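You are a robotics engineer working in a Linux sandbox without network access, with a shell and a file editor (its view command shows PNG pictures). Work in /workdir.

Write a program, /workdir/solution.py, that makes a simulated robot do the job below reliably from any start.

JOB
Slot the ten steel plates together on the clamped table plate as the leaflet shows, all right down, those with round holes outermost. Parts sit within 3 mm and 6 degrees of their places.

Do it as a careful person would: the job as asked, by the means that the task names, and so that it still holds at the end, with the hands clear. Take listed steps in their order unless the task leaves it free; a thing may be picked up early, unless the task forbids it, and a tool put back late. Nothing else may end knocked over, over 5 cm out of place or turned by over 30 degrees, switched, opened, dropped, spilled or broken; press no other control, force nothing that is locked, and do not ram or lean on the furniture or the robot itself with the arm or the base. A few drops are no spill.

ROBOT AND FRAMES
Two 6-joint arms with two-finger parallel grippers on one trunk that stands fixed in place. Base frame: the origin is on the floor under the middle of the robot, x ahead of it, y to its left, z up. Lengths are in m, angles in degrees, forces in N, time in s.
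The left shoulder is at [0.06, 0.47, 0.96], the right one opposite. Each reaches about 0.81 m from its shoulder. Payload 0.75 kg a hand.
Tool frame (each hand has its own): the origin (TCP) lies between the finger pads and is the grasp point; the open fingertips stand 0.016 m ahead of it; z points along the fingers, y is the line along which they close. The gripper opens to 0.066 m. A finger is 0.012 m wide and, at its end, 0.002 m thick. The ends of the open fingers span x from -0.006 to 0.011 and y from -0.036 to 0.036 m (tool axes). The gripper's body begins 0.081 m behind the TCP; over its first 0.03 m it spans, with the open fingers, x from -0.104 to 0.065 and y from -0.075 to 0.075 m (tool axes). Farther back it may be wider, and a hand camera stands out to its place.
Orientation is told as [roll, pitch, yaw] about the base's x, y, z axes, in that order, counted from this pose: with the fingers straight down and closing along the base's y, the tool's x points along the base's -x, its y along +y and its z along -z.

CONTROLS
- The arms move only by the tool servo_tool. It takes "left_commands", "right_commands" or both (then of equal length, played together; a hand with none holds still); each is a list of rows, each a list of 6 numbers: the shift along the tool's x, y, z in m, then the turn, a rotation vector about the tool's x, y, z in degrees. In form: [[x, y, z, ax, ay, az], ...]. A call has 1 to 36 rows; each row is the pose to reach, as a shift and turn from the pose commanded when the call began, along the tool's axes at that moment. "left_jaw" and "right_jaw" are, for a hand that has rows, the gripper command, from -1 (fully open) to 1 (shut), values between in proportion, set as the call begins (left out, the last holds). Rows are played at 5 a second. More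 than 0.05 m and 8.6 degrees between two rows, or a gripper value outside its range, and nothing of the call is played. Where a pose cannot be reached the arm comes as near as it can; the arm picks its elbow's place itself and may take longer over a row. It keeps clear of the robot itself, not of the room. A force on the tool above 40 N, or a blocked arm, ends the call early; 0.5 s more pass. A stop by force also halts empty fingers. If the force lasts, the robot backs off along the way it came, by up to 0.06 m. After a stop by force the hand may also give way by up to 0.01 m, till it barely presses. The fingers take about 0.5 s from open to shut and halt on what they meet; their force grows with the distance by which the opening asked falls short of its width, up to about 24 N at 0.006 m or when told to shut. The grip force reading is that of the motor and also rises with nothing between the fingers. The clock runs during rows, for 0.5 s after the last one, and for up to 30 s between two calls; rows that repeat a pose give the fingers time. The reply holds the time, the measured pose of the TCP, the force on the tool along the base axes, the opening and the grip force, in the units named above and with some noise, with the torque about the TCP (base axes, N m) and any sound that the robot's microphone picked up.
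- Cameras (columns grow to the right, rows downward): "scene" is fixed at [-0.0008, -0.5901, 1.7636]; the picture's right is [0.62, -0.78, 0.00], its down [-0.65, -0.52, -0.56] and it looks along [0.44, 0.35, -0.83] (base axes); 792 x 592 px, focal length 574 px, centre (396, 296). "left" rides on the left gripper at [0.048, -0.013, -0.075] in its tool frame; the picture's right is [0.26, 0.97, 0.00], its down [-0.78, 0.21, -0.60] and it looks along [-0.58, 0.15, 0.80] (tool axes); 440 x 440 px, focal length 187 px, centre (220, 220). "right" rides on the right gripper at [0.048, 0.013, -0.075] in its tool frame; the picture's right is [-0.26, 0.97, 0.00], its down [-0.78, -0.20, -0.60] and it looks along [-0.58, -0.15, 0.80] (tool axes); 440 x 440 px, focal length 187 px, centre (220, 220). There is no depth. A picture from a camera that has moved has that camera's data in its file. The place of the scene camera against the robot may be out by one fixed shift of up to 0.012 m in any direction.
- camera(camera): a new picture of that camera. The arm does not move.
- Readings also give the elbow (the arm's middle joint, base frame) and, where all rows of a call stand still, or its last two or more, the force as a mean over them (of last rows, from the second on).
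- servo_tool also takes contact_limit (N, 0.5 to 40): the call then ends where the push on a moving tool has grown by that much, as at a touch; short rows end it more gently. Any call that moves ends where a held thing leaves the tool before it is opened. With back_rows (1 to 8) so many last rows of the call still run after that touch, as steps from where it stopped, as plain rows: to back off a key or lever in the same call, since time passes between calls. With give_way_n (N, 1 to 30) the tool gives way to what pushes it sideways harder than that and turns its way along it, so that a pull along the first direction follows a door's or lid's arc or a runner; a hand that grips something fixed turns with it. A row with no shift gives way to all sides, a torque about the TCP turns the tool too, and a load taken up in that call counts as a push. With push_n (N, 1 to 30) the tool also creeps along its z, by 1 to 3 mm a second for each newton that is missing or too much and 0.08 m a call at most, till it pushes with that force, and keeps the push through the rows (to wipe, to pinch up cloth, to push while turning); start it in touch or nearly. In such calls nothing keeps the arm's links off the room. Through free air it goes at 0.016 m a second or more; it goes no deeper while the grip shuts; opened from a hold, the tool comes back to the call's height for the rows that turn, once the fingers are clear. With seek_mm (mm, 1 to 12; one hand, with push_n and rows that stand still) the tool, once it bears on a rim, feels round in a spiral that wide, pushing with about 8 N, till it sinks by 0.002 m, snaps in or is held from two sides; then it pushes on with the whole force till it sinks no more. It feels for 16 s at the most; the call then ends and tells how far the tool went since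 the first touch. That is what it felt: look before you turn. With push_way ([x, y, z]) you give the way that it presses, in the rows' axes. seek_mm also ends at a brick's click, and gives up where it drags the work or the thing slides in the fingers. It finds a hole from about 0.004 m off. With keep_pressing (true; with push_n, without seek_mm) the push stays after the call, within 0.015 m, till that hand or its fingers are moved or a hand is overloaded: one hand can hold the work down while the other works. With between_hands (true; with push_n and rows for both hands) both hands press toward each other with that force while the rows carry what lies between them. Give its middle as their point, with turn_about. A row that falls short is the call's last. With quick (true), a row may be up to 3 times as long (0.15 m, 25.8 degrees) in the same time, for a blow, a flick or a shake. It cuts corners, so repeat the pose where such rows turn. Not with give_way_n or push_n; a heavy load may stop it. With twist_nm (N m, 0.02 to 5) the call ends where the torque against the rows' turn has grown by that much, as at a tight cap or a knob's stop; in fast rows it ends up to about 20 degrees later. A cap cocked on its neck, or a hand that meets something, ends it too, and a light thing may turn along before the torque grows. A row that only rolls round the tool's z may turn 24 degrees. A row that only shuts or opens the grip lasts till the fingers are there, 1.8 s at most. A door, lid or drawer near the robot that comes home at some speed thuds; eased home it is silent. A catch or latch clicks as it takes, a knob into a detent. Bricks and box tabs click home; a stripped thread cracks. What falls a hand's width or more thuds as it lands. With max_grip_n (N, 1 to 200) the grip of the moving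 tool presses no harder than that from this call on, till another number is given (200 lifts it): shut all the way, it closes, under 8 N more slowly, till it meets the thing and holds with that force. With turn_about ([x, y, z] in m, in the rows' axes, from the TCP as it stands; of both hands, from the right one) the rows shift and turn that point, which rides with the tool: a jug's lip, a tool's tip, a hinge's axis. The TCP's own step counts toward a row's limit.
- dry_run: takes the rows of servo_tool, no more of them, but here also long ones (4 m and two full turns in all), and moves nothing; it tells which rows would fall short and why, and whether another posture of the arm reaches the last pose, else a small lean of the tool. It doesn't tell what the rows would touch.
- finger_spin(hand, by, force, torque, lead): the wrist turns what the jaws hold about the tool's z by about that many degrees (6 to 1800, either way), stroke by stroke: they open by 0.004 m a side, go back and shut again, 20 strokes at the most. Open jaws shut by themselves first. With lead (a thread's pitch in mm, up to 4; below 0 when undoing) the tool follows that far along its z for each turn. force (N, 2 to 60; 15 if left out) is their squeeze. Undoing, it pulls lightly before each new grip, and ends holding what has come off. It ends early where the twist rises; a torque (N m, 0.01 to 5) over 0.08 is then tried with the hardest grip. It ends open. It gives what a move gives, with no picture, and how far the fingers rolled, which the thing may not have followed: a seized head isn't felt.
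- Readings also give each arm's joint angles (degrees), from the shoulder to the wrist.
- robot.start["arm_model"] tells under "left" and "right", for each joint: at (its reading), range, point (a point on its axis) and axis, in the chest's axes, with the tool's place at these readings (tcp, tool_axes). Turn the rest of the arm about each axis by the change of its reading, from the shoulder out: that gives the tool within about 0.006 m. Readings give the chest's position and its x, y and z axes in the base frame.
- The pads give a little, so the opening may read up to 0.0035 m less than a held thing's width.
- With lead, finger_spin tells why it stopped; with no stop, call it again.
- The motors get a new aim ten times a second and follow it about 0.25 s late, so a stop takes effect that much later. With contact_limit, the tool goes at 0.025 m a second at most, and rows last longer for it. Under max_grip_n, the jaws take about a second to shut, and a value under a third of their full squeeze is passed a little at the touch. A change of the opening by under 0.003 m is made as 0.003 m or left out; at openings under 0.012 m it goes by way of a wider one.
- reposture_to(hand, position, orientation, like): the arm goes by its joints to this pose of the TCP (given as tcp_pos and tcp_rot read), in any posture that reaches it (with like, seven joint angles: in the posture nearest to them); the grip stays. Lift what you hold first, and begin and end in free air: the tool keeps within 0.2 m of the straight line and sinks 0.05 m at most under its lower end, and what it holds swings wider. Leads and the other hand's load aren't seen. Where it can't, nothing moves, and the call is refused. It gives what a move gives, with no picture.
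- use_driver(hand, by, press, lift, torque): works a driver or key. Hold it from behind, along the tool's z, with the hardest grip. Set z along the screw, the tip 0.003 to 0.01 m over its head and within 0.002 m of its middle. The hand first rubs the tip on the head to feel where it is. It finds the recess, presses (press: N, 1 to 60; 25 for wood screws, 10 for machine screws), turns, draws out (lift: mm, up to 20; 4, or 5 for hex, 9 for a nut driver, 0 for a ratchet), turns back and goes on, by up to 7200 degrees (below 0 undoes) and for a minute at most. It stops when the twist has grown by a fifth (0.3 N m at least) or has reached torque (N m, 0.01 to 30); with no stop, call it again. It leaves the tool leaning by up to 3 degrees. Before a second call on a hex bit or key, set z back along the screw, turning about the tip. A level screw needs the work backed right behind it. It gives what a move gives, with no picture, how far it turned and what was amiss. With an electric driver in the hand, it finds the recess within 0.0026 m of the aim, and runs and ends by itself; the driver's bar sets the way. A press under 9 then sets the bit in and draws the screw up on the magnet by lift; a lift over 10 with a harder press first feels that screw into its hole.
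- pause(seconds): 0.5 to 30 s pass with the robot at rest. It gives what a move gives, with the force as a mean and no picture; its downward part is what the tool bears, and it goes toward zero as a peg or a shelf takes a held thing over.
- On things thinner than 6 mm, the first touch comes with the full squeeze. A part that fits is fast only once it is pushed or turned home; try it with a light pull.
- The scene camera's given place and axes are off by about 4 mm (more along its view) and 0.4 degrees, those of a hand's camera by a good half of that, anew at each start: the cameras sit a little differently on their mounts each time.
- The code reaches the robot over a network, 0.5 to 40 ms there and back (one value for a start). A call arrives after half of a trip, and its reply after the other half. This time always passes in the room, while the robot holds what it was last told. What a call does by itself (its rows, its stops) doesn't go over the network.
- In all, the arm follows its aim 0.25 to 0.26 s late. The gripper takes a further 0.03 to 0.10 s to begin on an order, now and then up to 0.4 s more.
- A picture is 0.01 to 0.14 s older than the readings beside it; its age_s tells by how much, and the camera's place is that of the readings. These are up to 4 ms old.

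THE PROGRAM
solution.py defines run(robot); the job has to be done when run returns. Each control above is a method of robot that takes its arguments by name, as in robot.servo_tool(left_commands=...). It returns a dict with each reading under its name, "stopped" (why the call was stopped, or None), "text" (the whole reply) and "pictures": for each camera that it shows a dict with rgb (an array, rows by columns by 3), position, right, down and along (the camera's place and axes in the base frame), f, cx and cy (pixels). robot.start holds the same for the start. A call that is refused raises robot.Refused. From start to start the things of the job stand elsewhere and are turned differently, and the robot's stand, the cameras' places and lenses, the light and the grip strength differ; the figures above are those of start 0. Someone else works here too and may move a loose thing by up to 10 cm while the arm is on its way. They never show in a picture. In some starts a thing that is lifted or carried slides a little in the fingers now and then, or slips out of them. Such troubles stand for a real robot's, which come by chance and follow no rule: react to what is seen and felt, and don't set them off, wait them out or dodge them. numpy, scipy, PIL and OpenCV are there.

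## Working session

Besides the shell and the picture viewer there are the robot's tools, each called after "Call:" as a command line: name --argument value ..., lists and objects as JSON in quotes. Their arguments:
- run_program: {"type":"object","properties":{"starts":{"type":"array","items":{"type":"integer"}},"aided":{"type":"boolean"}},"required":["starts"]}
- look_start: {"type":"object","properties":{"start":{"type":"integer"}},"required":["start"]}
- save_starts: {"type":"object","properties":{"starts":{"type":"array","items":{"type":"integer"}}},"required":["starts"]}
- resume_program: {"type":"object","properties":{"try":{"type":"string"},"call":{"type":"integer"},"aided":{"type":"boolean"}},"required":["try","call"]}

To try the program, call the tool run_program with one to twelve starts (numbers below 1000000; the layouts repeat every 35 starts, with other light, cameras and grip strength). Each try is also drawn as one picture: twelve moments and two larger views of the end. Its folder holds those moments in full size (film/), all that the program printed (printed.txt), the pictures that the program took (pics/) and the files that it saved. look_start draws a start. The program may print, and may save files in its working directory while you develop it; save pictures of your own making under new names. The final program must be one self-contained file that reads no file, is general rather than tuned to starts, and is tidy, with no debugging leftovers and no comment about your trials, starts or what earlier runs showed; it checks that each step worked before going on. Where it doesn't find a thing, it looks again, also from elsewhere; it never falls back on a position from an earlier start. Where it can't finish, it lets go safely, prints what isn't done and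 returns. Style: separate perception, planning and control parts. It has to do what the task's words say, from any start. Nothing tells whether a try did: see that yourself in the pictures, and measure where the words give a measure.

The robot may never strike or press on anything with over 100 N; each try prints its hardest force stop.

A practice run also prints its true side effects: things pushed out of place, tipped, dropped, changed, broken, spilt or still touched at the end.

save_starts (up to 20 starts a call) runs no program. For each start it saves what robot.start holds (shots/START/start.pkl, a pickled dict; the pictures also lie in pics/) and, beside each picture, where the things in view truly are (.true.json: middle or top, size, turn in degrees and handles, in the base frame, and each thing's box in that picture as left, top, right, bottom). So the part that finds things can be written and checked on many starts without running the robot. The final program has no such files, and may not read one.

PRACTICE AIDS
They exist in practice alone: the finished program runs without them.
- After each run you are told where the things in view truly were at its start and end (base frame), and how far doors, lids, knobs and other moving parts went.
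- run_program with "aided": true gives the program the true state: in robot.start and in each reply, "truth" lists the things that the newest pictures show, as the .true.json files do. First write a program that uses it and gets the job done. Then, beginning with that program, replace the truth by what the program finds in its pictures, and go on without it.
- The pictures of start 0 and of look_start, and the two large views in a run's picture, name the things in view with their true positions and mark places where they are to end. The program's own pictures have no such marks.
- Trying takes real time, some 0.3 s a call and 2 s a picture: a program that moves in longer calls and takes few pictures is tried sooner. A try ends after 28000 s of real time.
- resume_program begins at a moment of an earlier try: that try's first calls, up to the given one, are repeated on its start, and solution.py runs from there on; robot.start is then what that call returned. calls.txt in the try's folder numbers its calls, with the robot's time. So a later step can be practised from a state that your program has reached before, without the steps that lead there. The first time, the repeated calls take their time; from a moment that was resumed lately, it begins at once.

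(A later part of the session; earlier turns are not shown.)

```bash
cd /workdir && ls && wc -l src/* *.py && cat src/a_head.py
```

```text
an3.py
an4.py
base.py
dbg.py
exp1.py
exp2.py
exp3.py
exp4.py
exp_common.py
lay.py
m1.py
mk.sh
mont.py
pics
runs
shots
solution.py
src
start0
t1.py
t2.py
t3.py
util.py
v
  172 src/a_head.py
  272 src/b_track.py
  218 src/c_arm.py
   17 an3.py
   38 an4.py
   59 base.py
   11 dbg.py
   24 exp1.py
   17 exp2.py
   27 exp3.py
   25 exp4.py
   40 exp_common.py
   11 lay.py
   28 m1.py
   16 mont.py
  738 solution.py
   24 t1.py
   25 t2.py
   10 t3.py
   13 util.py
 1785 total
"""Slot ten steel plates together on the clamped table plate."""
import cv2
import numpy as np
from scipy.spatial.transform import Rotation

# ======================================================================================
# Geometry: poses are 4 x 4 matrices, small changes are (shift in m, turn in rad)
# ======================================================================================
DEG = np.pi / 180


def pose(position=(0, 0, 0), axes=None):
    out = np.eye(4)
    out[:3, 3] = position
    if axes is not None:
        out[:3, :3] = axes
    return out


def shift(x=0.0, y=0.0, z=0.0):
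    return pose((x, y, z))


def turn(axis, degrees):
    return pose(axes=Rotation.from_euler(axis, degrees, degrees=True).as_matrix())


def inverse(a):
    return pose(-a[:3, :3].T @ a[:3, 3], a[:3, :3].T)


def apply(a, points):
    return np.asarray(points, float) @ a[:3, :3].T + a[:3, 3]


def change(d):
    return pose(d[:3], Rotation.from_rotvec(d[3:]).as_matrix())


def difference(a, b):
    """The change that leads from pose a to pose b, along the axes of a."""
    d = inverse(a) @ b
    return np.r_[d[:3, 3], Rotation.from_matrix(d[:3, :3]).as_rotvec()]


def spread(mm, degrees):
    """A covariance from standard deviations of shift and turn."""
    return np.diag(np.r_[np.ones(3) * mm * 1e-3, np.ones(3) * degrees * DEG] ** 2)


def box(x, y, z):
    return np.array([(a, b, c) for a in x for b in y for c in z], float)


# ======================================================================================
# The parts. A plate's frame: x along it, y through it, z up from the edge that it rests on
# ======================================================================================
THICK, HEIGHT, PITCH = 0.004, 0.050, 0.050
TAB_DEPTH, TAB_WIDTH, TAB_AT = 0.006, 0.030, 0.050
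SLOT_WIDTH, CHAMFER, HOLE_RADIUS = 0.0045, 0.002, 0.008
LONG, SHORT = 0.270, 0.170
TABLE_SIZE = (0.176, 0.276, 0.006)
LONG_SEATS = (np.arange(4) - 1.5) * PITCH
SHORT_SEATS = (np.arange(6) - 2.5) * PITCH
CLAMPS = [(0.097 * a, 0.100 * b) for a in (-1, 1) for b in (-1, 1)]


def circle(x, y, radius):
    angles = np.linspace(0, -2 * np.pi, 24, endpoint=False)
    return np.c_[x + radius * np.cos(angles), y + radius * np.sin(angles)]


def rectangle(x, y, width, height):
    return np.array([(-1, -1), (1, -1), (1, 1), (-1, 1)]) * (width / 2, height / 2) + (x, y)


class Shape:
    """A flat part: loops (the material on their left) drawn out to a thickness."""
    CELL = 0.00025

    def __init__(self, loops, faces, frame):
        self.faces, self.frame = faces, frame
        self.low, self.high = loops[0].min(0), loops[0].max(0)
        self.solid = np.zeros(np.ceil((self.high - self.low) / self.CELL).astype(int)[::-1] + 1, np.uint8)
        cv2.fillPoly(self.solid, [np.round((c - self.low) / self.CELL).astype(np.int32) for c in loops], 1)
        self.solid = cv2.erode(self.solid, np.ones((3, 3), np.uint8), borderValue=0).astype(bool)
        edges = []
        for number, loop in enumerate(loops):
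            runs = np.roll(loop, -1, 0) - loop
            lengths = np.linalg.norm(runs, axis=1)
            runs = runs / lengths[:, None]
            walls = np.c_[runs[:, 1], -runs[:, 0], np.zeros(len(runs))]
            for face, side in zip(faces, (-1, 1)):
                for start, run, length, wall in zip(loop, runs, lengths, walls):
                    count = int(np.ceil(length / 0.001))
                    for along in (np.arange(count) + 0.5) * length / count:
                        edges.append(np.r_[start + run * along, face, run, 0, 0, 0, side, wall, length / count, number])
            for k, corner in enumerate(loop):
                if runs[k - 1, 0] * runs[k, 1] - runs[k - 1, 1] * runs[k, 0] > 0.5:
                    for depth in np.linspace(*faces, 5)[1:-1]:
                        edges.append(np.r_[corner, depth, 0, 0, 1, walls[k - 1], walls[k], 0.0013, number])
        edges = np.array(edges)
        axes = frame[:3, :3].T
        self.points = apply(frame, edges[:, :3])
        self.tangents, self.normals, self.walls = (edges[:, k:k + 3] @ axes for k in (3, 6, 9))
        self.lengths, self.loop = edges[:, 12], edges[:, 13].astype(int)

    def hides(self, eye, points):
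        """Which points (own frame) lie behind the part as seen from the eye."""
        back = inverse(self.frame)
        eye, points = apply(back, eye), apply(back, points)
        rays = eye - points
        rays[np.abs(rays) < 1e-9] = 1e-9
        low = (np.r_[self.low, self.faces[0] + 0.0002] - points) / rays
        high = (np.r_[self.high, self.faces[1] - 0.0002] - points) / rays
        enter = np.maximum(np.minimum(low, high).max(1), 0)
        leave = np.minimum(np.maximum(low, high).min(1), 1)
        hidden = leave > enter
        steps = enter[hidden, None] + (leave - enter)[hidden, None] * np.linspace(0.02, 0.98, 7)
        cells = (points[hidden, None, :2] + rays[hidden, None, :2] * steps[..., None] - self.low) / self.CELL
        cells = np.clip(np.round(cells).astype(int), 0, np.array(self.solid.shape[::-1]) - 1)
        hidden[hidden] = self.solid[cells[..., 1], cells[..., 0]].any(1)
        return hidden


def plate_shape(length, holed):
    def slot(x, edge, way):
        half, inward = SLOT_WIDTH / 2, edge + way * CHAMFER
        side = [(half + CHAMFER, edge), (half, inward), (half, HEIGHT / 2)]
        return [(x - way * a, b) for a, b in side] + [(x + way * a, b) for a, b in side[::-1]]

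    def tab(x):
        half = TAB_WIDTH / 2
        side = [(half, 0), (half, CHAMFER - TAB_DEPTH), (half - CHAMFER, -TAB_DEPTH)]
        return [(x - a, b) for a, b in side] + [(x + a, b) for a, b in side[::-1]]

    if length == LONG:
        seats = SHORT_SEATS
        bottom = tab(-TAB_AT) + tab(TAB_AT)
        top = [p for x in seats[::-1] for p in slot(x, HEIGHT, -1)]
    else:
        seats = LONG_SEATS
        bottom, top = [p for x in seats for p in slot(x, 0, 1)], []
    end = length / 2
    outline = np.array([(-end, 0)] + bottom + [(end, 0), (end, HEIGHT)] + top + [(-end, HEIGHT)])
    holes = [circle(x + PITCH / 2, HEIGHT / 2, HOLE_RADIUS) for x in seats[:-1]] if holed else []
    return Shape([outline] + holes, (-THICK / 2, THICK / 2), turn('x', 90))


def table_shape():
    holes = [circle(x + PITCH / 2, y + PITCH / 2, HOLE_RADIUS) for x in LONG_SEATS[:-1] for y in SHORT_SEATS[:-1]]
    slots = [rectangle(x, y, SLOT_WIDTH, TAB_WIDTH + 0.0005)[::-1] for x in LONG_SEATS for y in (-TAB_AT, TAB_AT)]
    return Shape([rectangle(0, 0, *TABLE_SIZE[:2])] + holes + slots, (-TABLE_SIZE[2], 0), np.eye(4))


PLATE_SHAPES = {(length, holed): plate_shape(length, holed) for length in (LONG, SHORT) for holed in (False, True)}
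TABLE_SHAPE = table_shape()

# The gripper in its tool frame, as convex pieces. A finger: z, its span in x, its span outward.
FINGER = np.vstack([box(x, d, (z,)) for z, x, d in (
    (0.017, (-0.005, 0.006), (0.000, 0.003)), (-0.022, (-0.018, 0.019), (0.003, 0.018)),
    (-0.046, (-0.028, 0.029), (0.005, 0.026)), (-0.058, (-0.028, 0.024), (0.006, 0.026)),
    (-0.080, (-0.020, 0.018), (0.007, 0.026)))])
GRIPPER_BODY = [box((-0.022, 0.022), (-0.075, 0.075), (-0.102, -0.078)),
                box((-0.038, 0.030), (-0.030, 0.030), (-0.200, -0.080)),
                box((-0.110, -0.030), (-0.023, 0.023), (-0.140, -0.095)),
                box((0.020, 0.066), (-0.024, 0.024), (-0.096, -0.072))]


def fingers(width):
    return [(FINGER + (0, width / 2, 0)) * (1, side, 1) for side in (-1, 1)]
```

```bash
cd /workdir && cat src/b_track.py
```

```text
# ======================================================================================
# Perception: the parts' edges are fitted to the pictures
# ======================================================================================
class Frame:
    """A pose in a parent frame (or the room), with what is known of it before a fit."""

    def __init__(self, local, parent=None, shape=None):
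        self.local, self.parent, self.shape = local, parent, shape
        self.expected, self.covariance = local, None

    def expect(self, local, covariance):
        self.local, self.expected, self.covariance = local, local, covariance

    def chain(self):
        return [self] + (self.parent.chain() if self.parent else [])

    @property
    def world(self):
        return self.parent.world @ self.local if self.parent else self.local


def camera_pose(picture):
    axes = np.array([picture['right'], picture['down'], picture['along']]).T
    return pose(picture['position'], Rotation.from_matrix(axes).as_matrix())


class View:
    """A picture, the frame of its camera and the pixels that the robot hides."""
    BINS = 12

    def __init__(self, picture, frame):
        self.frame, self.rgb = frame, np.ascontiguousarray(picture['rgb'])
        self.focal, self.centre = picture['f'], np.array([picture['cx'], picture['cy']]) - 0.5
        self.size = np.array(self.rgb.shape[1::-1])
        self.image = cv2.GaussianBlur(np.sqrt(self.rgb.astype(np.float32) / 255 + 0.02), (0, 0), 0.7)
        self.slope = [cv2.Sobel(self.image, cv2.CV_32F, 1 - k, k, ksize=3, scale=0.125) for k in (0, 1)]
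        strength = np.sqrt((self.slope[0] ** 2 + self.slope[1] ** 2).sum(2))
        self.noise = max(float(np.percentile(strength, 35)), 0.003)
        self.hidden = np.zeros(self.rgb.shape[:2], np.uint8)
        self.maps = {}

    def pixels(self, local):
        return local[..., :2] / np.maximum(local[..., 2:], 1e-3) * self.focal + self.centre

    def project(self, points):
        return self.pixels(apply(inverse(self.frame.world), points))

    def hide(self, corners, margin):
        """Leave out the pixels of a convex solid, given by its corners in the room."""
        near = 0.004
        local = apply(inverse(self.frame.world), corners)
        front, back = local[local[:, 2] > near], local[local[:, 2] <= near]
        if len(front):
            cuts = [a + (b - a) * (a[2] - near) / (a[2] - b[2]) for a in front for b in back]
            hull = cv2.convexHull(np.round(self.pixels(np.array(list(front) + cuts))).astype(np.int32))
            cv2.fillConvexPoly(self.hidden, hull, 1)
            cv2.polylines(self.hidden, [hull], True, 1, 2 * margin + 1)

    def clear(self, pixels):
        inside = ((pixels > 3) & (pixels < self.size - 4)).all(-1)
        cells = np.clip(np.round(pixels).astype(int), 0, self.size - 1)
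        return inside & (self.hidden[cells[..., 1], cells[..., 0]] == 0)

    @staticmethod
    def sample(image, pixels):
        flat = pixels.reshape(len(pixels), -1, 2).astype(np.float32)
        values = cv2.remap(image, flat[..., 0], flat[..., 1], cv2.INTER_LINEAR, borderMode=cv2.BORDER_REPLICATE)
        return values.reshape(pixels.shape[:-1] + image.shape[2:])

    def saturate(self, strength):
        return strength ** 2 / (strength ** 2 + (3 * self.noise) ** 2)

    def edge_maps(self, blur):
        """For each direction, how much an edge across it stands out near each pixel."""
        if not self.maps:
            maps = []
            for angle in np.arange(self.BINS) * np.pi / self.BINS:
                c, s = np.float32(np.cos(angle)), np.float32(np.sin(angle))
                across = np.linalg.norm(self.slope[0] * c + self.slope[1] * s, axis=2)
                along = np.linalg.norm(self.slope[1] * c - self.slope[0] * s, axis=2)
                maps.append(self.saturate(np.maximum(across - 1.5 * along, 0)) * (self.hidden == 0))
            self.maps[0] = maps
        if blur not in self.maps:
            grow = np.ones((2 * (blur // 2) + 1,) * 2, np.uint8)
            grown = [cv2.dilate(cv2.GaussianBlur(m, (0, 0), 0.8), grow) for m in self.maps[0]]
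            maps = np.array([cv2.GaussianBlur(m, (0, 0), 0.5 * blur) - 0.7 * cv2.GaussianBlur(m, (0, 0), 3 + 2 * blur)
                             for m in grown])
            maps[:, [0, -1]] = maps[:, :, [0, -1]] = 0
            self.maps[blur] = maps
        return self.maps[blur]

    def find_edges(self, pixels, normals, reach):
        """Distance along each normal to the likeliest edge within reach, and its weight."""
        steps = np.arange(-reach - 1, reach + 1.01, 0.5)
        tangents = normals[:, ::-1] * (-1, 1)
        spots = (pixels[:, None, None] + normals[:, None, None] * steps[:, None, None]
                 + tangents[:, None, None] * np.array([-1.2, 0, 1.2])[:, None])
        gx, gy = (self.sample(g, spots).mean(2) for g in self.slope)
        nx, ny = normals[:, 0, None, None], normals[:, 1, None, None]
        across, along = np.linalg.norm(gx * nx + gy * ny, axis=2), np.linalg.norm(gy * nx - gx * ny, axis=2)
        before, middle, after = across[:, :-2], across[:, 1:-1], across[:, 2:]
        strength = np.maximum(middle - along[:, 1:-1], 0) * ((middle > before) & (middle >= after))
        best = np.argmax(np.sqrt(strength) * np.exp(-(steps[1:-1] / reach) ** 2), axis=1)
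        before, middle, after, strength = (a[np.arange(len(best)), best] for a in (before, middle, after, strength))
        peak = np.clip(0.25 * (after - before) / np.maximum(2 * middle - before - after, 1e-9), -0.25, 0.25)
        return steps[1:-1][best] + peak, self.saturate(strength)


class Outline:
    """Samples on those edges of a part that a view should show."""

    def __init__(self, view, part, solids, spacing=2.5):
        self.view, self.part = view, part
        shape, place, eye = part.shape, part.world, view.frame.world[:3, 3]
        rays = apply(inverse(place), eye) - shape.points
        keep = np.flatnonzero(np.maximum((rays * shape.normals).sum(1), (rays * shape.walls).sum(1)) > 0)
        points = apply(place, shape.points[keep])
        ahead = apply(inverse(view.frame.world), points)[:, 2] > 0.02
        keep = keep[ahead & view.clear(view.project(points))]
        ends = [view.project(apply(place, shape.points[keep] + k * shape.tangents[keep] * shape.lengths[keep, None]))
                for k in (0, 1)]
        run = np.cumsum(np.linalg.norm(ends[1] - ends[0], axis=1)) // spacing
        keep = keep[np.diff(run, prepend=0) > 0]
        for solid in solids:
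            back = inverse(solid.world)
            keep = keep[~solid.shape.hides(apply(back, eye), apply(back @ place, shape.points[keep]))]
        self.index, self.points, self.tangents = keep, shape.points[keep], shape.tangents[keep]

    def __len__(self):
        return len(self.index)

    def drawn(self):
        """The samples in camera axes, their pixels and the edge normals there."""
        place = inverse(self.view.frame.world) @ self.part.world
        local = apply(place, self.points)
        pixels = self.view.pixels(local)
        run = self.view.pixels(local + self.tangents @ place[:3, :3].T * 1e-4) - pixels
        return local, pixels, run[:, ::-1] * (-1, 1) / np.maximum(np.linalg.norm(run, axis=1, keepdims=True), 1e-12)

    def motion(self, free):
        """How the samples' pixels move with a change of each free frame: samples x 2 x (6 per frame)."""
        local = self.drawn()[0]
        camera = self.view.frame.world
        lens = np.zeros((len(self), 2, 3))
        lens[:, 0, 0] = lens[:, 1, 1] = 1
        lens[:, :, 2] = -local[:, :2] / local[:, 2:]
        lens *= (self.view.focal / local[:, 2])[:, None, None]
        blocks = []
        for frame in free:
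            sign = (frame in self.part.chain()) - (frame in self.view.frame.chain())
            relative = inverse(frame.world) @ camera
            by_shift = sign * lens @ relative[:3, :3].T
            blocks += [by_shift, np.cross(apply(relative, local)[:, None], by_shift)]
        return np.concatenate(blocks, axis=2)

    def support(self):
        """For each sample, how well the picture shows an edge right there (0 to 1)."""
        if not len(self):
            return np.zeros(0)
        _, pixels, normals = self.drawn()
        distance, weight = self.view.find_edges(pixels, normals, 1.5)
        return weight * np.exp(-(distance / 0.9) ** 2)


class Fit:
    """Moves the free frames until the parts' edges lie on the edges in the views."""
    PIXEL_ERROR = 1.5

    def __init__(self, views, parts, free, solids):
        self.views, self.parts, self.free, self.solids = views, parts, free, solids
        self.covariance = None

    def outlines(self, spacing=2.5):
        found = [Outline(view, part, self.solids, spacing) for view in self.views for part in self.parts]
        return [outline for outline in found if len(outline)]

    def state(self):
        return [frame.local for frame in self.free]

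    def restore(self, state):
        for frame, local in zip(self.free, state):
            frame.local = local

    def move(self, step):
        for frame, d in zip(self.free, step.reshape(-1, 6)):
            frame.local = frame.local @ change(d)

    def prior(self):
        """The free frames' offsets from what was expected, and the weight of that expectation."""
        weight = np.zeros((6 * len(self.free),) * 2)
        for k, frame in enumerate(self.free):
            weight[6 * k:6 * k + 6, 6 * k:6 * k + 6] = np.linalg.inv(frame.covariance)
        return np.concatenate([difference(frame.expected, frame.local) for frame in self.free]), weight

    def refine(self, reaches=(4, 3, 2, 2, 1.5, 1.5)):
        outlines = []
        for count, reach in enumerate(reaches):
            if count % 3 == 0:
                outlines = self.outlines()
            offset, prior = self.prior()
            rows, distances, weights = [np.zeros((0, len(offset)))], [[]], [[]]
            for outline in outlines:
                _, pixels, normals = outline.drawn()
                distance, weight = outline.view.find_edges(pixels, normals, reach)
                rows.append(np.einsum('ni,nij->nj', normals, outline.motion(self.free)))
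                distances.append(distance)
                weights.append(weight / self.PIXEL_ERROR ** 2)
            rows, distances, weights = np.vstack(rows), np.concatenate(distances), np.concatenate(weights)
            step = np.zeros(len(offset))
            for _ in range(4):
                robust = weights / (1 + ((distances - rows @ step) / (0.45 * reach)) ** 2) ** 2
                normal = rows.T @ (rows * robust[:, None]) + prior
                step = np.linalg.solve(normal, rows.T @ (robust * distances) - prior @ offset)
            self.move(step)
            self.covariance = np.linalg.inv(normal)

    def score(self):
        offset, prior = self.prior()
        return sum((o.support() - 0.25).sum() for o in self.outlines()) - 1.5 * offset @ prior @ offset

    def search(self, tries=3):
        """Look for the poses all over their expected spread, then refine the best few."""
        start, rng = self.state(), np.random.default_rng(0)
        outlines = self.outlines(6.0)
        candidates = [np.zeros(6 * len(self.free))]
        if outlines:
            candidates += self.coarse_steps(outlines, rng, tries)
        results = []
        for step in candidates:
            self.restore(start)
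            self.move(step)
            self.refine((3, 2, 2, 1.5))
            results.append((self.score(), len(results), self.state()))
        self.restore(max(results)[2])
        self.refine((2, 1.5, 1.5))

    def coarse_steps(self, outlines, rng, count):
        offset, prior = self.prior()
        root = np.linalg.cholesky(np.linalg.inv(prior))
        drawn = []
        for outline in outlines:
            _, pixels, normals = outline.drawn()
            bins = np.round(np.arctan2(normals[:, 1], normals[:, 0]) * View.BINS / np.pi).astype(int) % View.BINS
            drawn.append((outline.view, pixels.astype(np.float32), bins, outline.motion(self.free)))
        moves = np.vstack([motion.reshape(-1, len(offset)) for *_, motion in drawn])
        seen = moves.T @ moves * 2 / len(moves)

        def scores(steps, blur):
            total = -0.25 * np.einsum('ki,ij,kj->k', steps + offset, prior, steps + offset)
            for view, pixels, bins, motion in drawn:
                moved = (steps @ motion.reshape(-1, len(offset)).T).astype(np.float32).reshape(len(steps), -1, 2)
                cells = np.clip(moved + pixels + 0.5, 0, view.size - 1).astype(np.int32)
                total += view.edge_maps(blur)[bins, cells[..., 1], cells[..., 0]].sum(1)
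            return total

        def distinct(steps, values, apart, limit):
            steps, chosen = steps[np.argsort(-values)], []
            while len(steps) and len(chosen) < limit:
                chosen.append(steps[0])
                gaps = steps - steps[0]
                steps = steps[np.einsum('ki,ij,kj->k', gaps, seen, gaps) > apart ** 2]
            return np.array(chosen)

        steps = rng.standard_normal((2500, len(offset))) @ root.T * 1.2 - offset
        for blur, keep in ((8, 60), (6, 50), (4, 40), (4, 30), (2, 20), (2, 12)):
            best = distinct(steps, scores(steps, blur), 0.5 * blur, keep)
            scatter = np.linalg.cholesky(np.linalg.inv(prior + seen * 6 / blur ** 2))
            steps = np.repeat(best, 900 // keep, axis=0)
            steps = np.vstack([best, steps + rng.standard_normal(steps.shape) @ scatter.T * 0.8])
        return list(distinct(steps, scores(steps, 2), 2.0, count))
```

```bash
cd /workdir && cat src/c_arm.py && cat exp_common.py dbg.py exp4.py mk.sh mont.py util.py
```

```text
# ======================================================================================
# Control: one arm, with its sag, its friction and the error of its readings
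# ======================================================================================
FINGERS_DOWN = pose(axes=np.diag([-1.0, 1.0, -1.0]))
JOINTS = [0, 1, 3, 4, 5, 6]
OPEN = 0.066


class Trouble(Exception):
    """A step did not work."""


def tool_pose(reply, hand):
    axes = Rotation.from_euler('xyz', reply[hand + '_tcp_rot'], degrees=True).as_matrix()
    return pose(reply[hand + '_tcp_pos'], axes) @ FINGERS_DOWN


def between(a, b, share):
    return a @ change(difference(a, b) * share)


class Kinematics:
    def __init__(self, model, chest):
        self.rest = np.radians(model['at'])[JOINTS]
        self.limits = np.radians(model['range'])[JOINTS]
        self.points = apply(chest, np.array(model['point'])[JOINTS])
        axes = np.array(model['axis'])[JOINTS] @ chest[:3, :3].T
        self.axes = axes / np.linalg.norm(axes, axis=1, keepdims=True)
        self.tool = chest @ pose(model['tcp'], Rotation.from_matrix(np.array(model['tool_axes']).T).as_matrix())
        self.shoulder = self.points[1]

    def forward(self, angles):
        """The tool's pose, its Jacobian and the joints' places."""
        turns = Rotation.from_rotvec(self.axes * (angles - self.rest)[:, None]).as_matrix()
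        chain, axes, points = np.eye(4), [], []
        for rotation, axis, point in zip(turns, self.axes, self.points):
            axes.append(chain[:3, :3] @ axis)
            points.append(apply(chain, point))
            chain = chain @ pose(point - rotation @ point, rotation)
        tool, axes, points = chain @ self.tool, np.array(axes), np.array(points)
        return tool, np.vstack([np.cross(axes, tool[:3, 3] - points).T, axes.T]), points

    def solve(self, target, angles):
        """Joint angles for a pose, near the given ones, and how far (m) they miss it."""
        angles, scale = np.array(angles), np.array([1, 1, 1, 0.2, 0.2, 0.2])
        for _ in range(40):
            tool, jacobian, _ = self.forward(angles)
            error = (difference(tool, target).reshape(2, 3) @ tool[:3, :3].T).ravel() * scale
            if np.linalg.norm(error) < 1e-5:
                break
            jacobian = jacobian * scale[:, None]
            step = np.linalg.solve(jacobian.T @ jacobian + 2e-5 * np.eye(6), jacobian.T @ error)
            angles += step * min(1, 0.5 / np.abs(step).max())
            angles[2] = max(angles[2], 16 * DEG)
        return angles, np.linalg.norm(error)


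class ReadingError:
    """Learns from pictures how far the tool truly is from where it is read (a Gaussian process)."""

    def __init__(self):
        self.places, self.errors, self.noises = [], [], []

    @staticmethod
    def place(reading, load):
        return np.r_[reading[:3, 3] / 0.25, reading[:3, :3].ravel() / 1.3, load / 6]

    @staticmethod
    def kernel(a, b):
        gap = np.linalg.norm(a[:, None] - b, axis=2)
        return (np.kron(np.ones_like(gap), spread(5, 2.2)) + np.kron(np.exp(-gap ** 2 / 2), spread(3, 1.2))
                + np.kron(np.exp(-gap / 0.4), spread(1.2, 0.4)))

    def add(self, reading, load, true, covariance):
        axes = np.kron(np.eye(2), true[:3, :3])
        self.places.append(self.place(reading, load))
        self.errors.append(np.r_[true[:3, 3] - reading[:3, 3],
                                 Rotation.from_matrix(true[:3, :3] @ reading[:3, :3].T).as_rotvec()])
        self.noises.append(axes @ covariance @ axes.T)

    def at(self, reading, load):
        """The error (room axes) expected at a reading, and its covariance."""
        here = self.place(reading, load)[None]
        own = self.kernel(here, here)
        if not self.places:
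            return np.zeros(6), own
        places = np.array(self.places)
        ages = np.arange(len(places))[::-1]
        near = np.argsort(np.linalg.norm(places - here, axis=1) + 0.002 * ages)[:14]
        known = self.kernel(places[near], places[near])
        for k, index in enumerate(near):
            known[6 * k:6 * k + 6, 6 * k:6 * k + 6] += self.noises[index] + spread(0.6, 0.25) * min(ages[index], 2)
        cross = self.kernel(here, places[near])
        gain = np.linalg.solve(known, cross.T).T
        return gain @ np.array(self.errors)[near].ravel(), own - gain @ cross.T

    @staticmethod
    def applied(reading, error):
        return pose(reading[:3, 3] + error[:3], Rotation.from_rotvec(error[3:]).as_matrix() @ reading[:3, :3])


class Arm:
    STIFFNESS = np.array([43.0, 265.0, 227.0, 10.4, 37.0, 10.4])

    def __init__(self, robot, hand):
        start = robot.start
        self.robot, self.hand, self.reply = robot, hand, start
        self.side = 1 if hand == 'left' else -1
        chest = pose(start['chest position'], np.array(start['chest axes']).T)
        self.kinematics = Kinematics(start['arm_model'][hand], chest)
        self.error = ReadingError()
        self.command = self.reading
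        self.load = 0.0
        self.lag_bias = np.zeros((2, 6))

    @property
    def reading(self):
        return tool_pose(self.reply, self.hand)

    @property
    def width(self):
        return self.reply[self.hand + '_width']

    @property
    def angles(self):
        return self.kinematics.solve(self.reading, np.radians(self.reply[self.hand + '_joint angles'])[JOINTS])[0]

    def believed(self):
        """The tool's true pose as far as it is known, and the covariance of that in tool axes."""
        error, covariance = self.error.at(self.reading, self.load)
        tool = self.error.applied(self.reading, error)
        axes = np.kron(np.eye(2), tool[:3, :3])
        return tool, axes.T @ covariance @ axes

    def reading_for(self, tool):
        return self.error.applied(tool, -self.error.at(tool, self.load)[0])

    def lags(self, angles):
        """How far each joint stays from its command while it turns forward (row 0) and backward (row 1)."""
        tool, jacobian, points = self.kinematics.forward(angles)
        lever = -jacobian[2]
        wrist = -np.cross(jacobian[3:].T, points[4] - points)[:, 2] * (np.arange(6) < 3)
        sag = (lever * (6.7, 6.7, 1.7, 0.6, 0.8, 0) + wrist * (0, 6.3, 1.7, 0, 0, 0) + lever * self.load) / self.STIFFNESS
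        friction = np.array([0.16, 0.38, 0.35, 0.15, 0.22, 0.18]) * DEG + 0.55 * np.abs(sag)
        return np.array([sag - friction, sag + friction]) + self.lag_bias

    def send(self, commands, jaw=None, **options):
        """Play commanded poses; steps too long for one row are split."""
        poses = [self.command]
        for command in commands:
            step = difference(poses[-1], command)
            count = int(np.ceil(max(np.linalg.norm(step[:3]) / 0.045, np.linalg.norm(step[3:]) / (7.5 * DEG), 1)))
            poses += [between(poses[-1], command, (k + 1) / count) for k in range(count)]
        if jaw is not None:
            options[self.hand + '_jaw'] = float(np.clip(1 - 2 * jaw / OPEN, -1, 1))
        for first in range(1, len(poses), 36):
            chunk = poses[first:first + 36]
            rows = [(difference(self.command, p) / np.array([1, 1, 1, DEG, DEG, DEG])).tolist() for p in chunk]
            self.reply = self.robot.servo_tool(**{self.hand + '_commands': rows}, **options)
            self.command = chunk[-1]
            if self.reply['stopped']:
                self.command = self.commanded_at_rest()
                raise Trouble('the %s arm was stopped: %s' % (self.hand, self.reply['stopped']))

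    def commanded_at_rest(self):
        angles = self.angles
        return self.kinematics.forward(angles - self.lags(angles).mean(0))[0]

    def track(self, path, rest=2, **options):
        """Run along joint waypoints, one to a row, with each joint's lag taken up in advance."""
        previous = start = self.angles
        lag = previous - self.kinematics.solve(self.command, previous)[0]
        way, commands = np.zeros(6), []
        for angles in path:
            moving = np.abs(angles - previous) > 0.04 * DEG
            way = np.where(moving, np.sign(angles - previous), way)
            previous = np.where(moving, angles, previous)
            forward, backward = self.lags(angles)
            lag = np.where(way > 0, forward, np.where(way < 0, backward, lag))
            commands.append(self.kinematics.forward(previous - lag)[0])
        self.send(commands + commands[-1:] * rest, **options)
        return way

    def joint_path(self, tools, speed):
        """Joint waypoints along straight lines through true tool poses, at a speed in m/s."""
        here, angles, path = self.reading, self.angles, []
        for goal in map(self.reading_for, tools):
            step = difference(here, goal)
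            count = int(np.ceil(max(np.linalg.norm(step[:3]), 0.2 * np.linalg.norm(step[3:]), 1e-6) / (0.2 * speed)))
            for k in range(count):
                angles, miss = self.kinematics.solve(between(here, goal, (k + 1) / count), angles)
                if miss > 0.004:
                    raise Trouble('the %s arm does not reach that far' % self.hand)
                path.append(angles)
            here = goal
        return path

    def move(self, *tools, speed=0.08, free=True, **options):
        """Move through true tool poses. In free air, what is left over improves the model of the lags."""
        path = self.joint_path(tools, speed)
        way = self.track(path, **options)
        if free:
            left_over = np.clip(self.angles - path[-1], -0.5 * DEG, 0.5 * DEG)
            self.lag_bias += 0.5 * left_over * np.array([way > 0, way < 0])

    def swing(self, tool, angles=None):
        """Go to a pose in free air by the joints."""
        goal = self.reading_for(tool)
        options = {} if angles is None else {'like': np.insert(np.degrees(angles), 2, 0).tolist()}
        orientation = Rotation.from_matrix((goal @ FINGERS_DOWN)[:3, :3]).as_euler('xyz', degrees=True)
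        self.reply = self.robot.reposture_to(hand=self.hand, position=goal[:3, 3].tolist(),
                                             orientation=orientation.tolist(), **options)
        self.command = goal

    def set_jaw(self, width, **options):
        self.send([self.command] * 5, jaw=width, **options)

import pickle,time
np.set_printoptions(suppress=True,linewidth=200,precision=2)
LOG=open('log.txt','w')
def say(*a): print(*a,file=LOG,flush=True)
def fmt(d): return np.round(d*np.r_[[1000]*3,[1/DEG]*3],1)
def wdiff(a,b): return np.r_[b[:3,3]-a[:3,3],Rotation.from_matrix(b[:3,:3]@a[:3,:3].T).as_rotvec()]
def grip_pose(at,depth,lean,high=True):
    return shift(at,0,HEIGHT-depth)@turn('y',lean)@(FINGERS_DOWN if high else FINGERS_DOWN@turn('z',180))
class Exp:
    def __init__(s,robot):
        s.robot=robot; s.arms={h:Arm(robot,h) for h in ('left','right')}; s.n=0
        s.mount={h:inverse(s.arms[h].reading)@camera_pose(robot.start['pictures'][h]) for h in s.arms}
        s.table=Frame(pose((0.58,0.005,0.754)),shape=TABLE_SHAPE)
        s.plates=[Frame(pose((x,0.31,0.748))@turn('z',90),shape=PLATE_SHAPES[LONG,h]) for x,h in zip((0.502,0.554,0.606,0.658),(0,1,1,0))]
        s.plates+=[Frame(pose((0.58,-0.185-0.046*k,0.748))@turn('z',180),shape=PLATE_SHAPES[SHORT,k in (2,4)]) for k in range(6)]
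        s.hand={h:Frame(s.arms[h].reading) for h in s.arms}
        s.parts=[s.table]+s.plates
    def view(s,h):
        a=s.arms[h]; r=s.robot.camera(camera=h); s.truth=r.get('truth'); t,c=a.believed(); s.hand[h].expect(t,c+spread(1.5,0.6))
        v=View(r['pictures'][h],Frame(s.mount[h],s.hand[h]))
        for f in fingers(a.width): v.hide(apply(t,f),6)
        o=s.arms['left' if h=='right' else 'right']; t=o.believed()[0]
        for f in fingers(o.width)+GRIPPER_BODY: v.hide(apply(t,f),4)
        return v
    def look(s,h,tag='',held=None,cov=None):
        a=s.arms[h]; v=s.view(h); fixed=[p for p in s.parts if p is not held]
        f=Fit([v],fixed,[s.hand[h]],s.parts); f.search()
        a.error.add(a.reading,a.load,s.hand[h].local,f.covariance)
        say(s.n,tag,h,'look: surprise',fmt(wdiff(s.hand[h].expected,s.hand[h].local)),'err',fmt(wdiff(a.reading,s.hand[h].local)),'sup %.2f'%np.concatenate([o.support() for o in f.outlines()]).mean())
        if held is not None:
            held.expect(held.local,cov); f=Fit([v],[held],[held],s.parts); f.search()
            say('   held moved',fmt(difference(held.expected,held.local)),'sd',fmt(np.sqrt(np.diag(f.covariance))),'sup %.2f'%np.concatenate([o.support() for o in f.outlines()]+[[0]]).mean(),'centre',apply(held.world,(0,0,0.022 if held.shape.high[0]>0.1 else 0.025))*1000,'axes z',held.world[:3,2]/DEG,'x',held.world[:3,0]/DEG)
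        cv2.imwrite('f%03d_%s.png'%(s.n,h),draw_fit(v,s.parts,s.parts)[...,::-1]); s.n+=1
        return v
    def tell(s,name):
        r=s.robot.camera(camera='scene')
        for t in r['truth']:
            if name in t['name'] and (t['tilt'] or abs(t['foot_top_z'][1]-0.798)>0.0005): say('   TRUTH',t['name'],t['centre'],t['yaw'],t['tilt'],t['foot_top_z'])
    def go(s,h,*T,**kw):
        a=s.arms[h]; a.move(*T,**kw); say('   go',h,fmt(wdiff(T[-1],a.believed()[0])),'q',np.degrees(a.angles).round(0),'bias',np.degrees(a.lag_bias).round(1).tolist(),'F',a.reply[h+'_wrist_force'],'w',a.width)
def draw_fit(view, parts, solids, scale=2, lift=0.7):
    im=cv2.resize((255*(view.rgb/255.)**lift).astype(np.uint8),None,fx=scale,fy=scale,interpolation=cv2.INTER_CUBIC)
    cs,_=cv2.findContours(cv2.resize(view.hidden,None,fx=scale,fy=scale,interpolation=0),cv2.RETR_LIST,cv2.CHAIN_APPROX_SIMPLE)
    cv2.drawContours(im,cs,-1,(0,150,255),1)
    for p in parts:
        o=Outline(view,p,solids)
        if not len(o): continue
        px=o.drawn()[1]; s=o.support()
        for (u,v),w in zip((px+0.5)*scale,s):
            u=int(u);v=int(v); im[v:v+1+(scale>2),u:u+1+(scale>2)]=(0,255,0) if w>0.35 else (255,0,0)
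    return im
def run(robot):
    e=Exp(robot); L=e.arms['left']; R=e.arms['right']
    R.swing(pose((0.35,-0.3,1.0))@FINGERS_DOWN)
    p=e.plates[0]; home=p.local
    L.swing(shift(z=0.10)@home@grip_pose(0,0,35))
    L.set_jaw(0.03)
    e.look('left','high')
    for at,depth in ((0,0.005),(0.03,0.005),(0.05,0.005),(0.03,-0.004)):
        G=home@grip_pose(at,depth,35)
        e.go('left',shift(z=0.035)@G); e.look('left','hover',p,spread(1,0.5))
        e.go('left',shift(z=0.03)@G,speed=0.03)
        e.go('left',G,speed=0.03); e.look('left','at',p,spread(1,0.5)); say('   off',fmt(wdiff(G,L.believed()[0])))
        e.go('left',G,speed=0.03)
        L.set_jaw(0); say('shut',L.width,L.reply['left_gripper_force'])
        e.look('left','shut',p,spread(2,2))
        p.local=inverse(L.believed()[0])@p.local; p.parent=e.hand['left']; L.load=4.1
        say('in hand',fmt(difference(inverse(grip_pose(at,depth,35)),p.local)))
        G=L.believed()[0]
        e.go('left',shift(z=0.03)@G,speed=0.03,free=False); e.look('left','lifted',p,spread(2,[1,4,1])); e.tell('long')
        L.send([L.command]*25); e.look('left','5 s later',p,spread(2,[1,4,1])); e.tell('long')
        e.go('left',shift(z=0.02)@G,speed=0.03)
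        e.go('left',shift(z=0.012)@G,speed=0.03)
        e.go('left',shift(z=-0.004)@G,speed=0.02,free=False)
        L.load=0; L.set_jaw(0.03); p.parent=None; p.local=home
        e.go('left',shift(z=0.04)@G,speed=0.04); e.tell('long')
#!/bin/bash
cat src/a_head.py src/b_track.py src/c_arm.py dbg.py exp_common.py "$@" > solution.py
import sys
from PIL import Image, ImageDraw
def mont(files,out,cols=2,scale=2,rot=False):
    ims=[]
    for f in files:
        im=Image.open(f).convert('RGB') if isinstance(f,str) else Image.fromarray(f)
        if rot and im.size[0]==im.size[1]: im=im.rotate(180)
        im=im.resize((int(im.size[0]*scale),int(im.size[1]*scale)),Image.BICUBIC)
        if isinstance(f,str): ImageDraw.Draw(im).text((3,3),f.split('/')[-1],fill=(255,0,255))
        ims.append(im)
    w=max(i.size[0] for i in ims); h=max(i.size[1] for i in ims); rows=(len(ims)+cols-1)//cols
    M=Image.new('RGB',(w*cols,h*rows))
    for k,i in enumerate(ims): M.paste(i,((k%cols)*w,(k//cols)*h))
    M.save(out)
if __name__=='__main__':
    mont(sys.argv[4:],sys.argv[1],int(sys.argv[2]),float(sys.argv[3]),True)
import pickle,json,os,numpy as np,cv2
def load(s): return pickle.load(open(f'/workdir/shots/{s}/start.pkl','rb'))
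def ray(p,u,v): return np.array(p['along'])+np.array(p['right'])*(u-p['cx'])/p['f']+np.array(p['down'])*(v-p['cy'])/p['f']
def hit(p,u,v,z):
    r=ray(p,u,v); o=np.array(p['position']); return o+r*(z-o[2])/r[2]
def proj(p,X):
    d=np.asarray(X,float)-np.array(p['position']); z=d@np.array(p['along'])
    return np.stack([p['cx']+p['f']*(d@np.array(p['right']))/z,p['cy']+p['f']*(d@np.array(p['down']))/z],-1)
def ortho(p,z,x0,x1,y0,y1,res):
    xs=np.arange(x1,x0,-res); ys=np.arange(y1,y0,-res)
    X,Y=np.meshgrid(xs,ys,indexing='ij')
    uv=proj(p,np.stack([X,Y,np.full_like(X,z)],-1)).astype(np.float32)-0.5
    return cv2.remap(p['rgb'],uv[...,0],uv[...,1],cv2.INTER_CUBIC)
```

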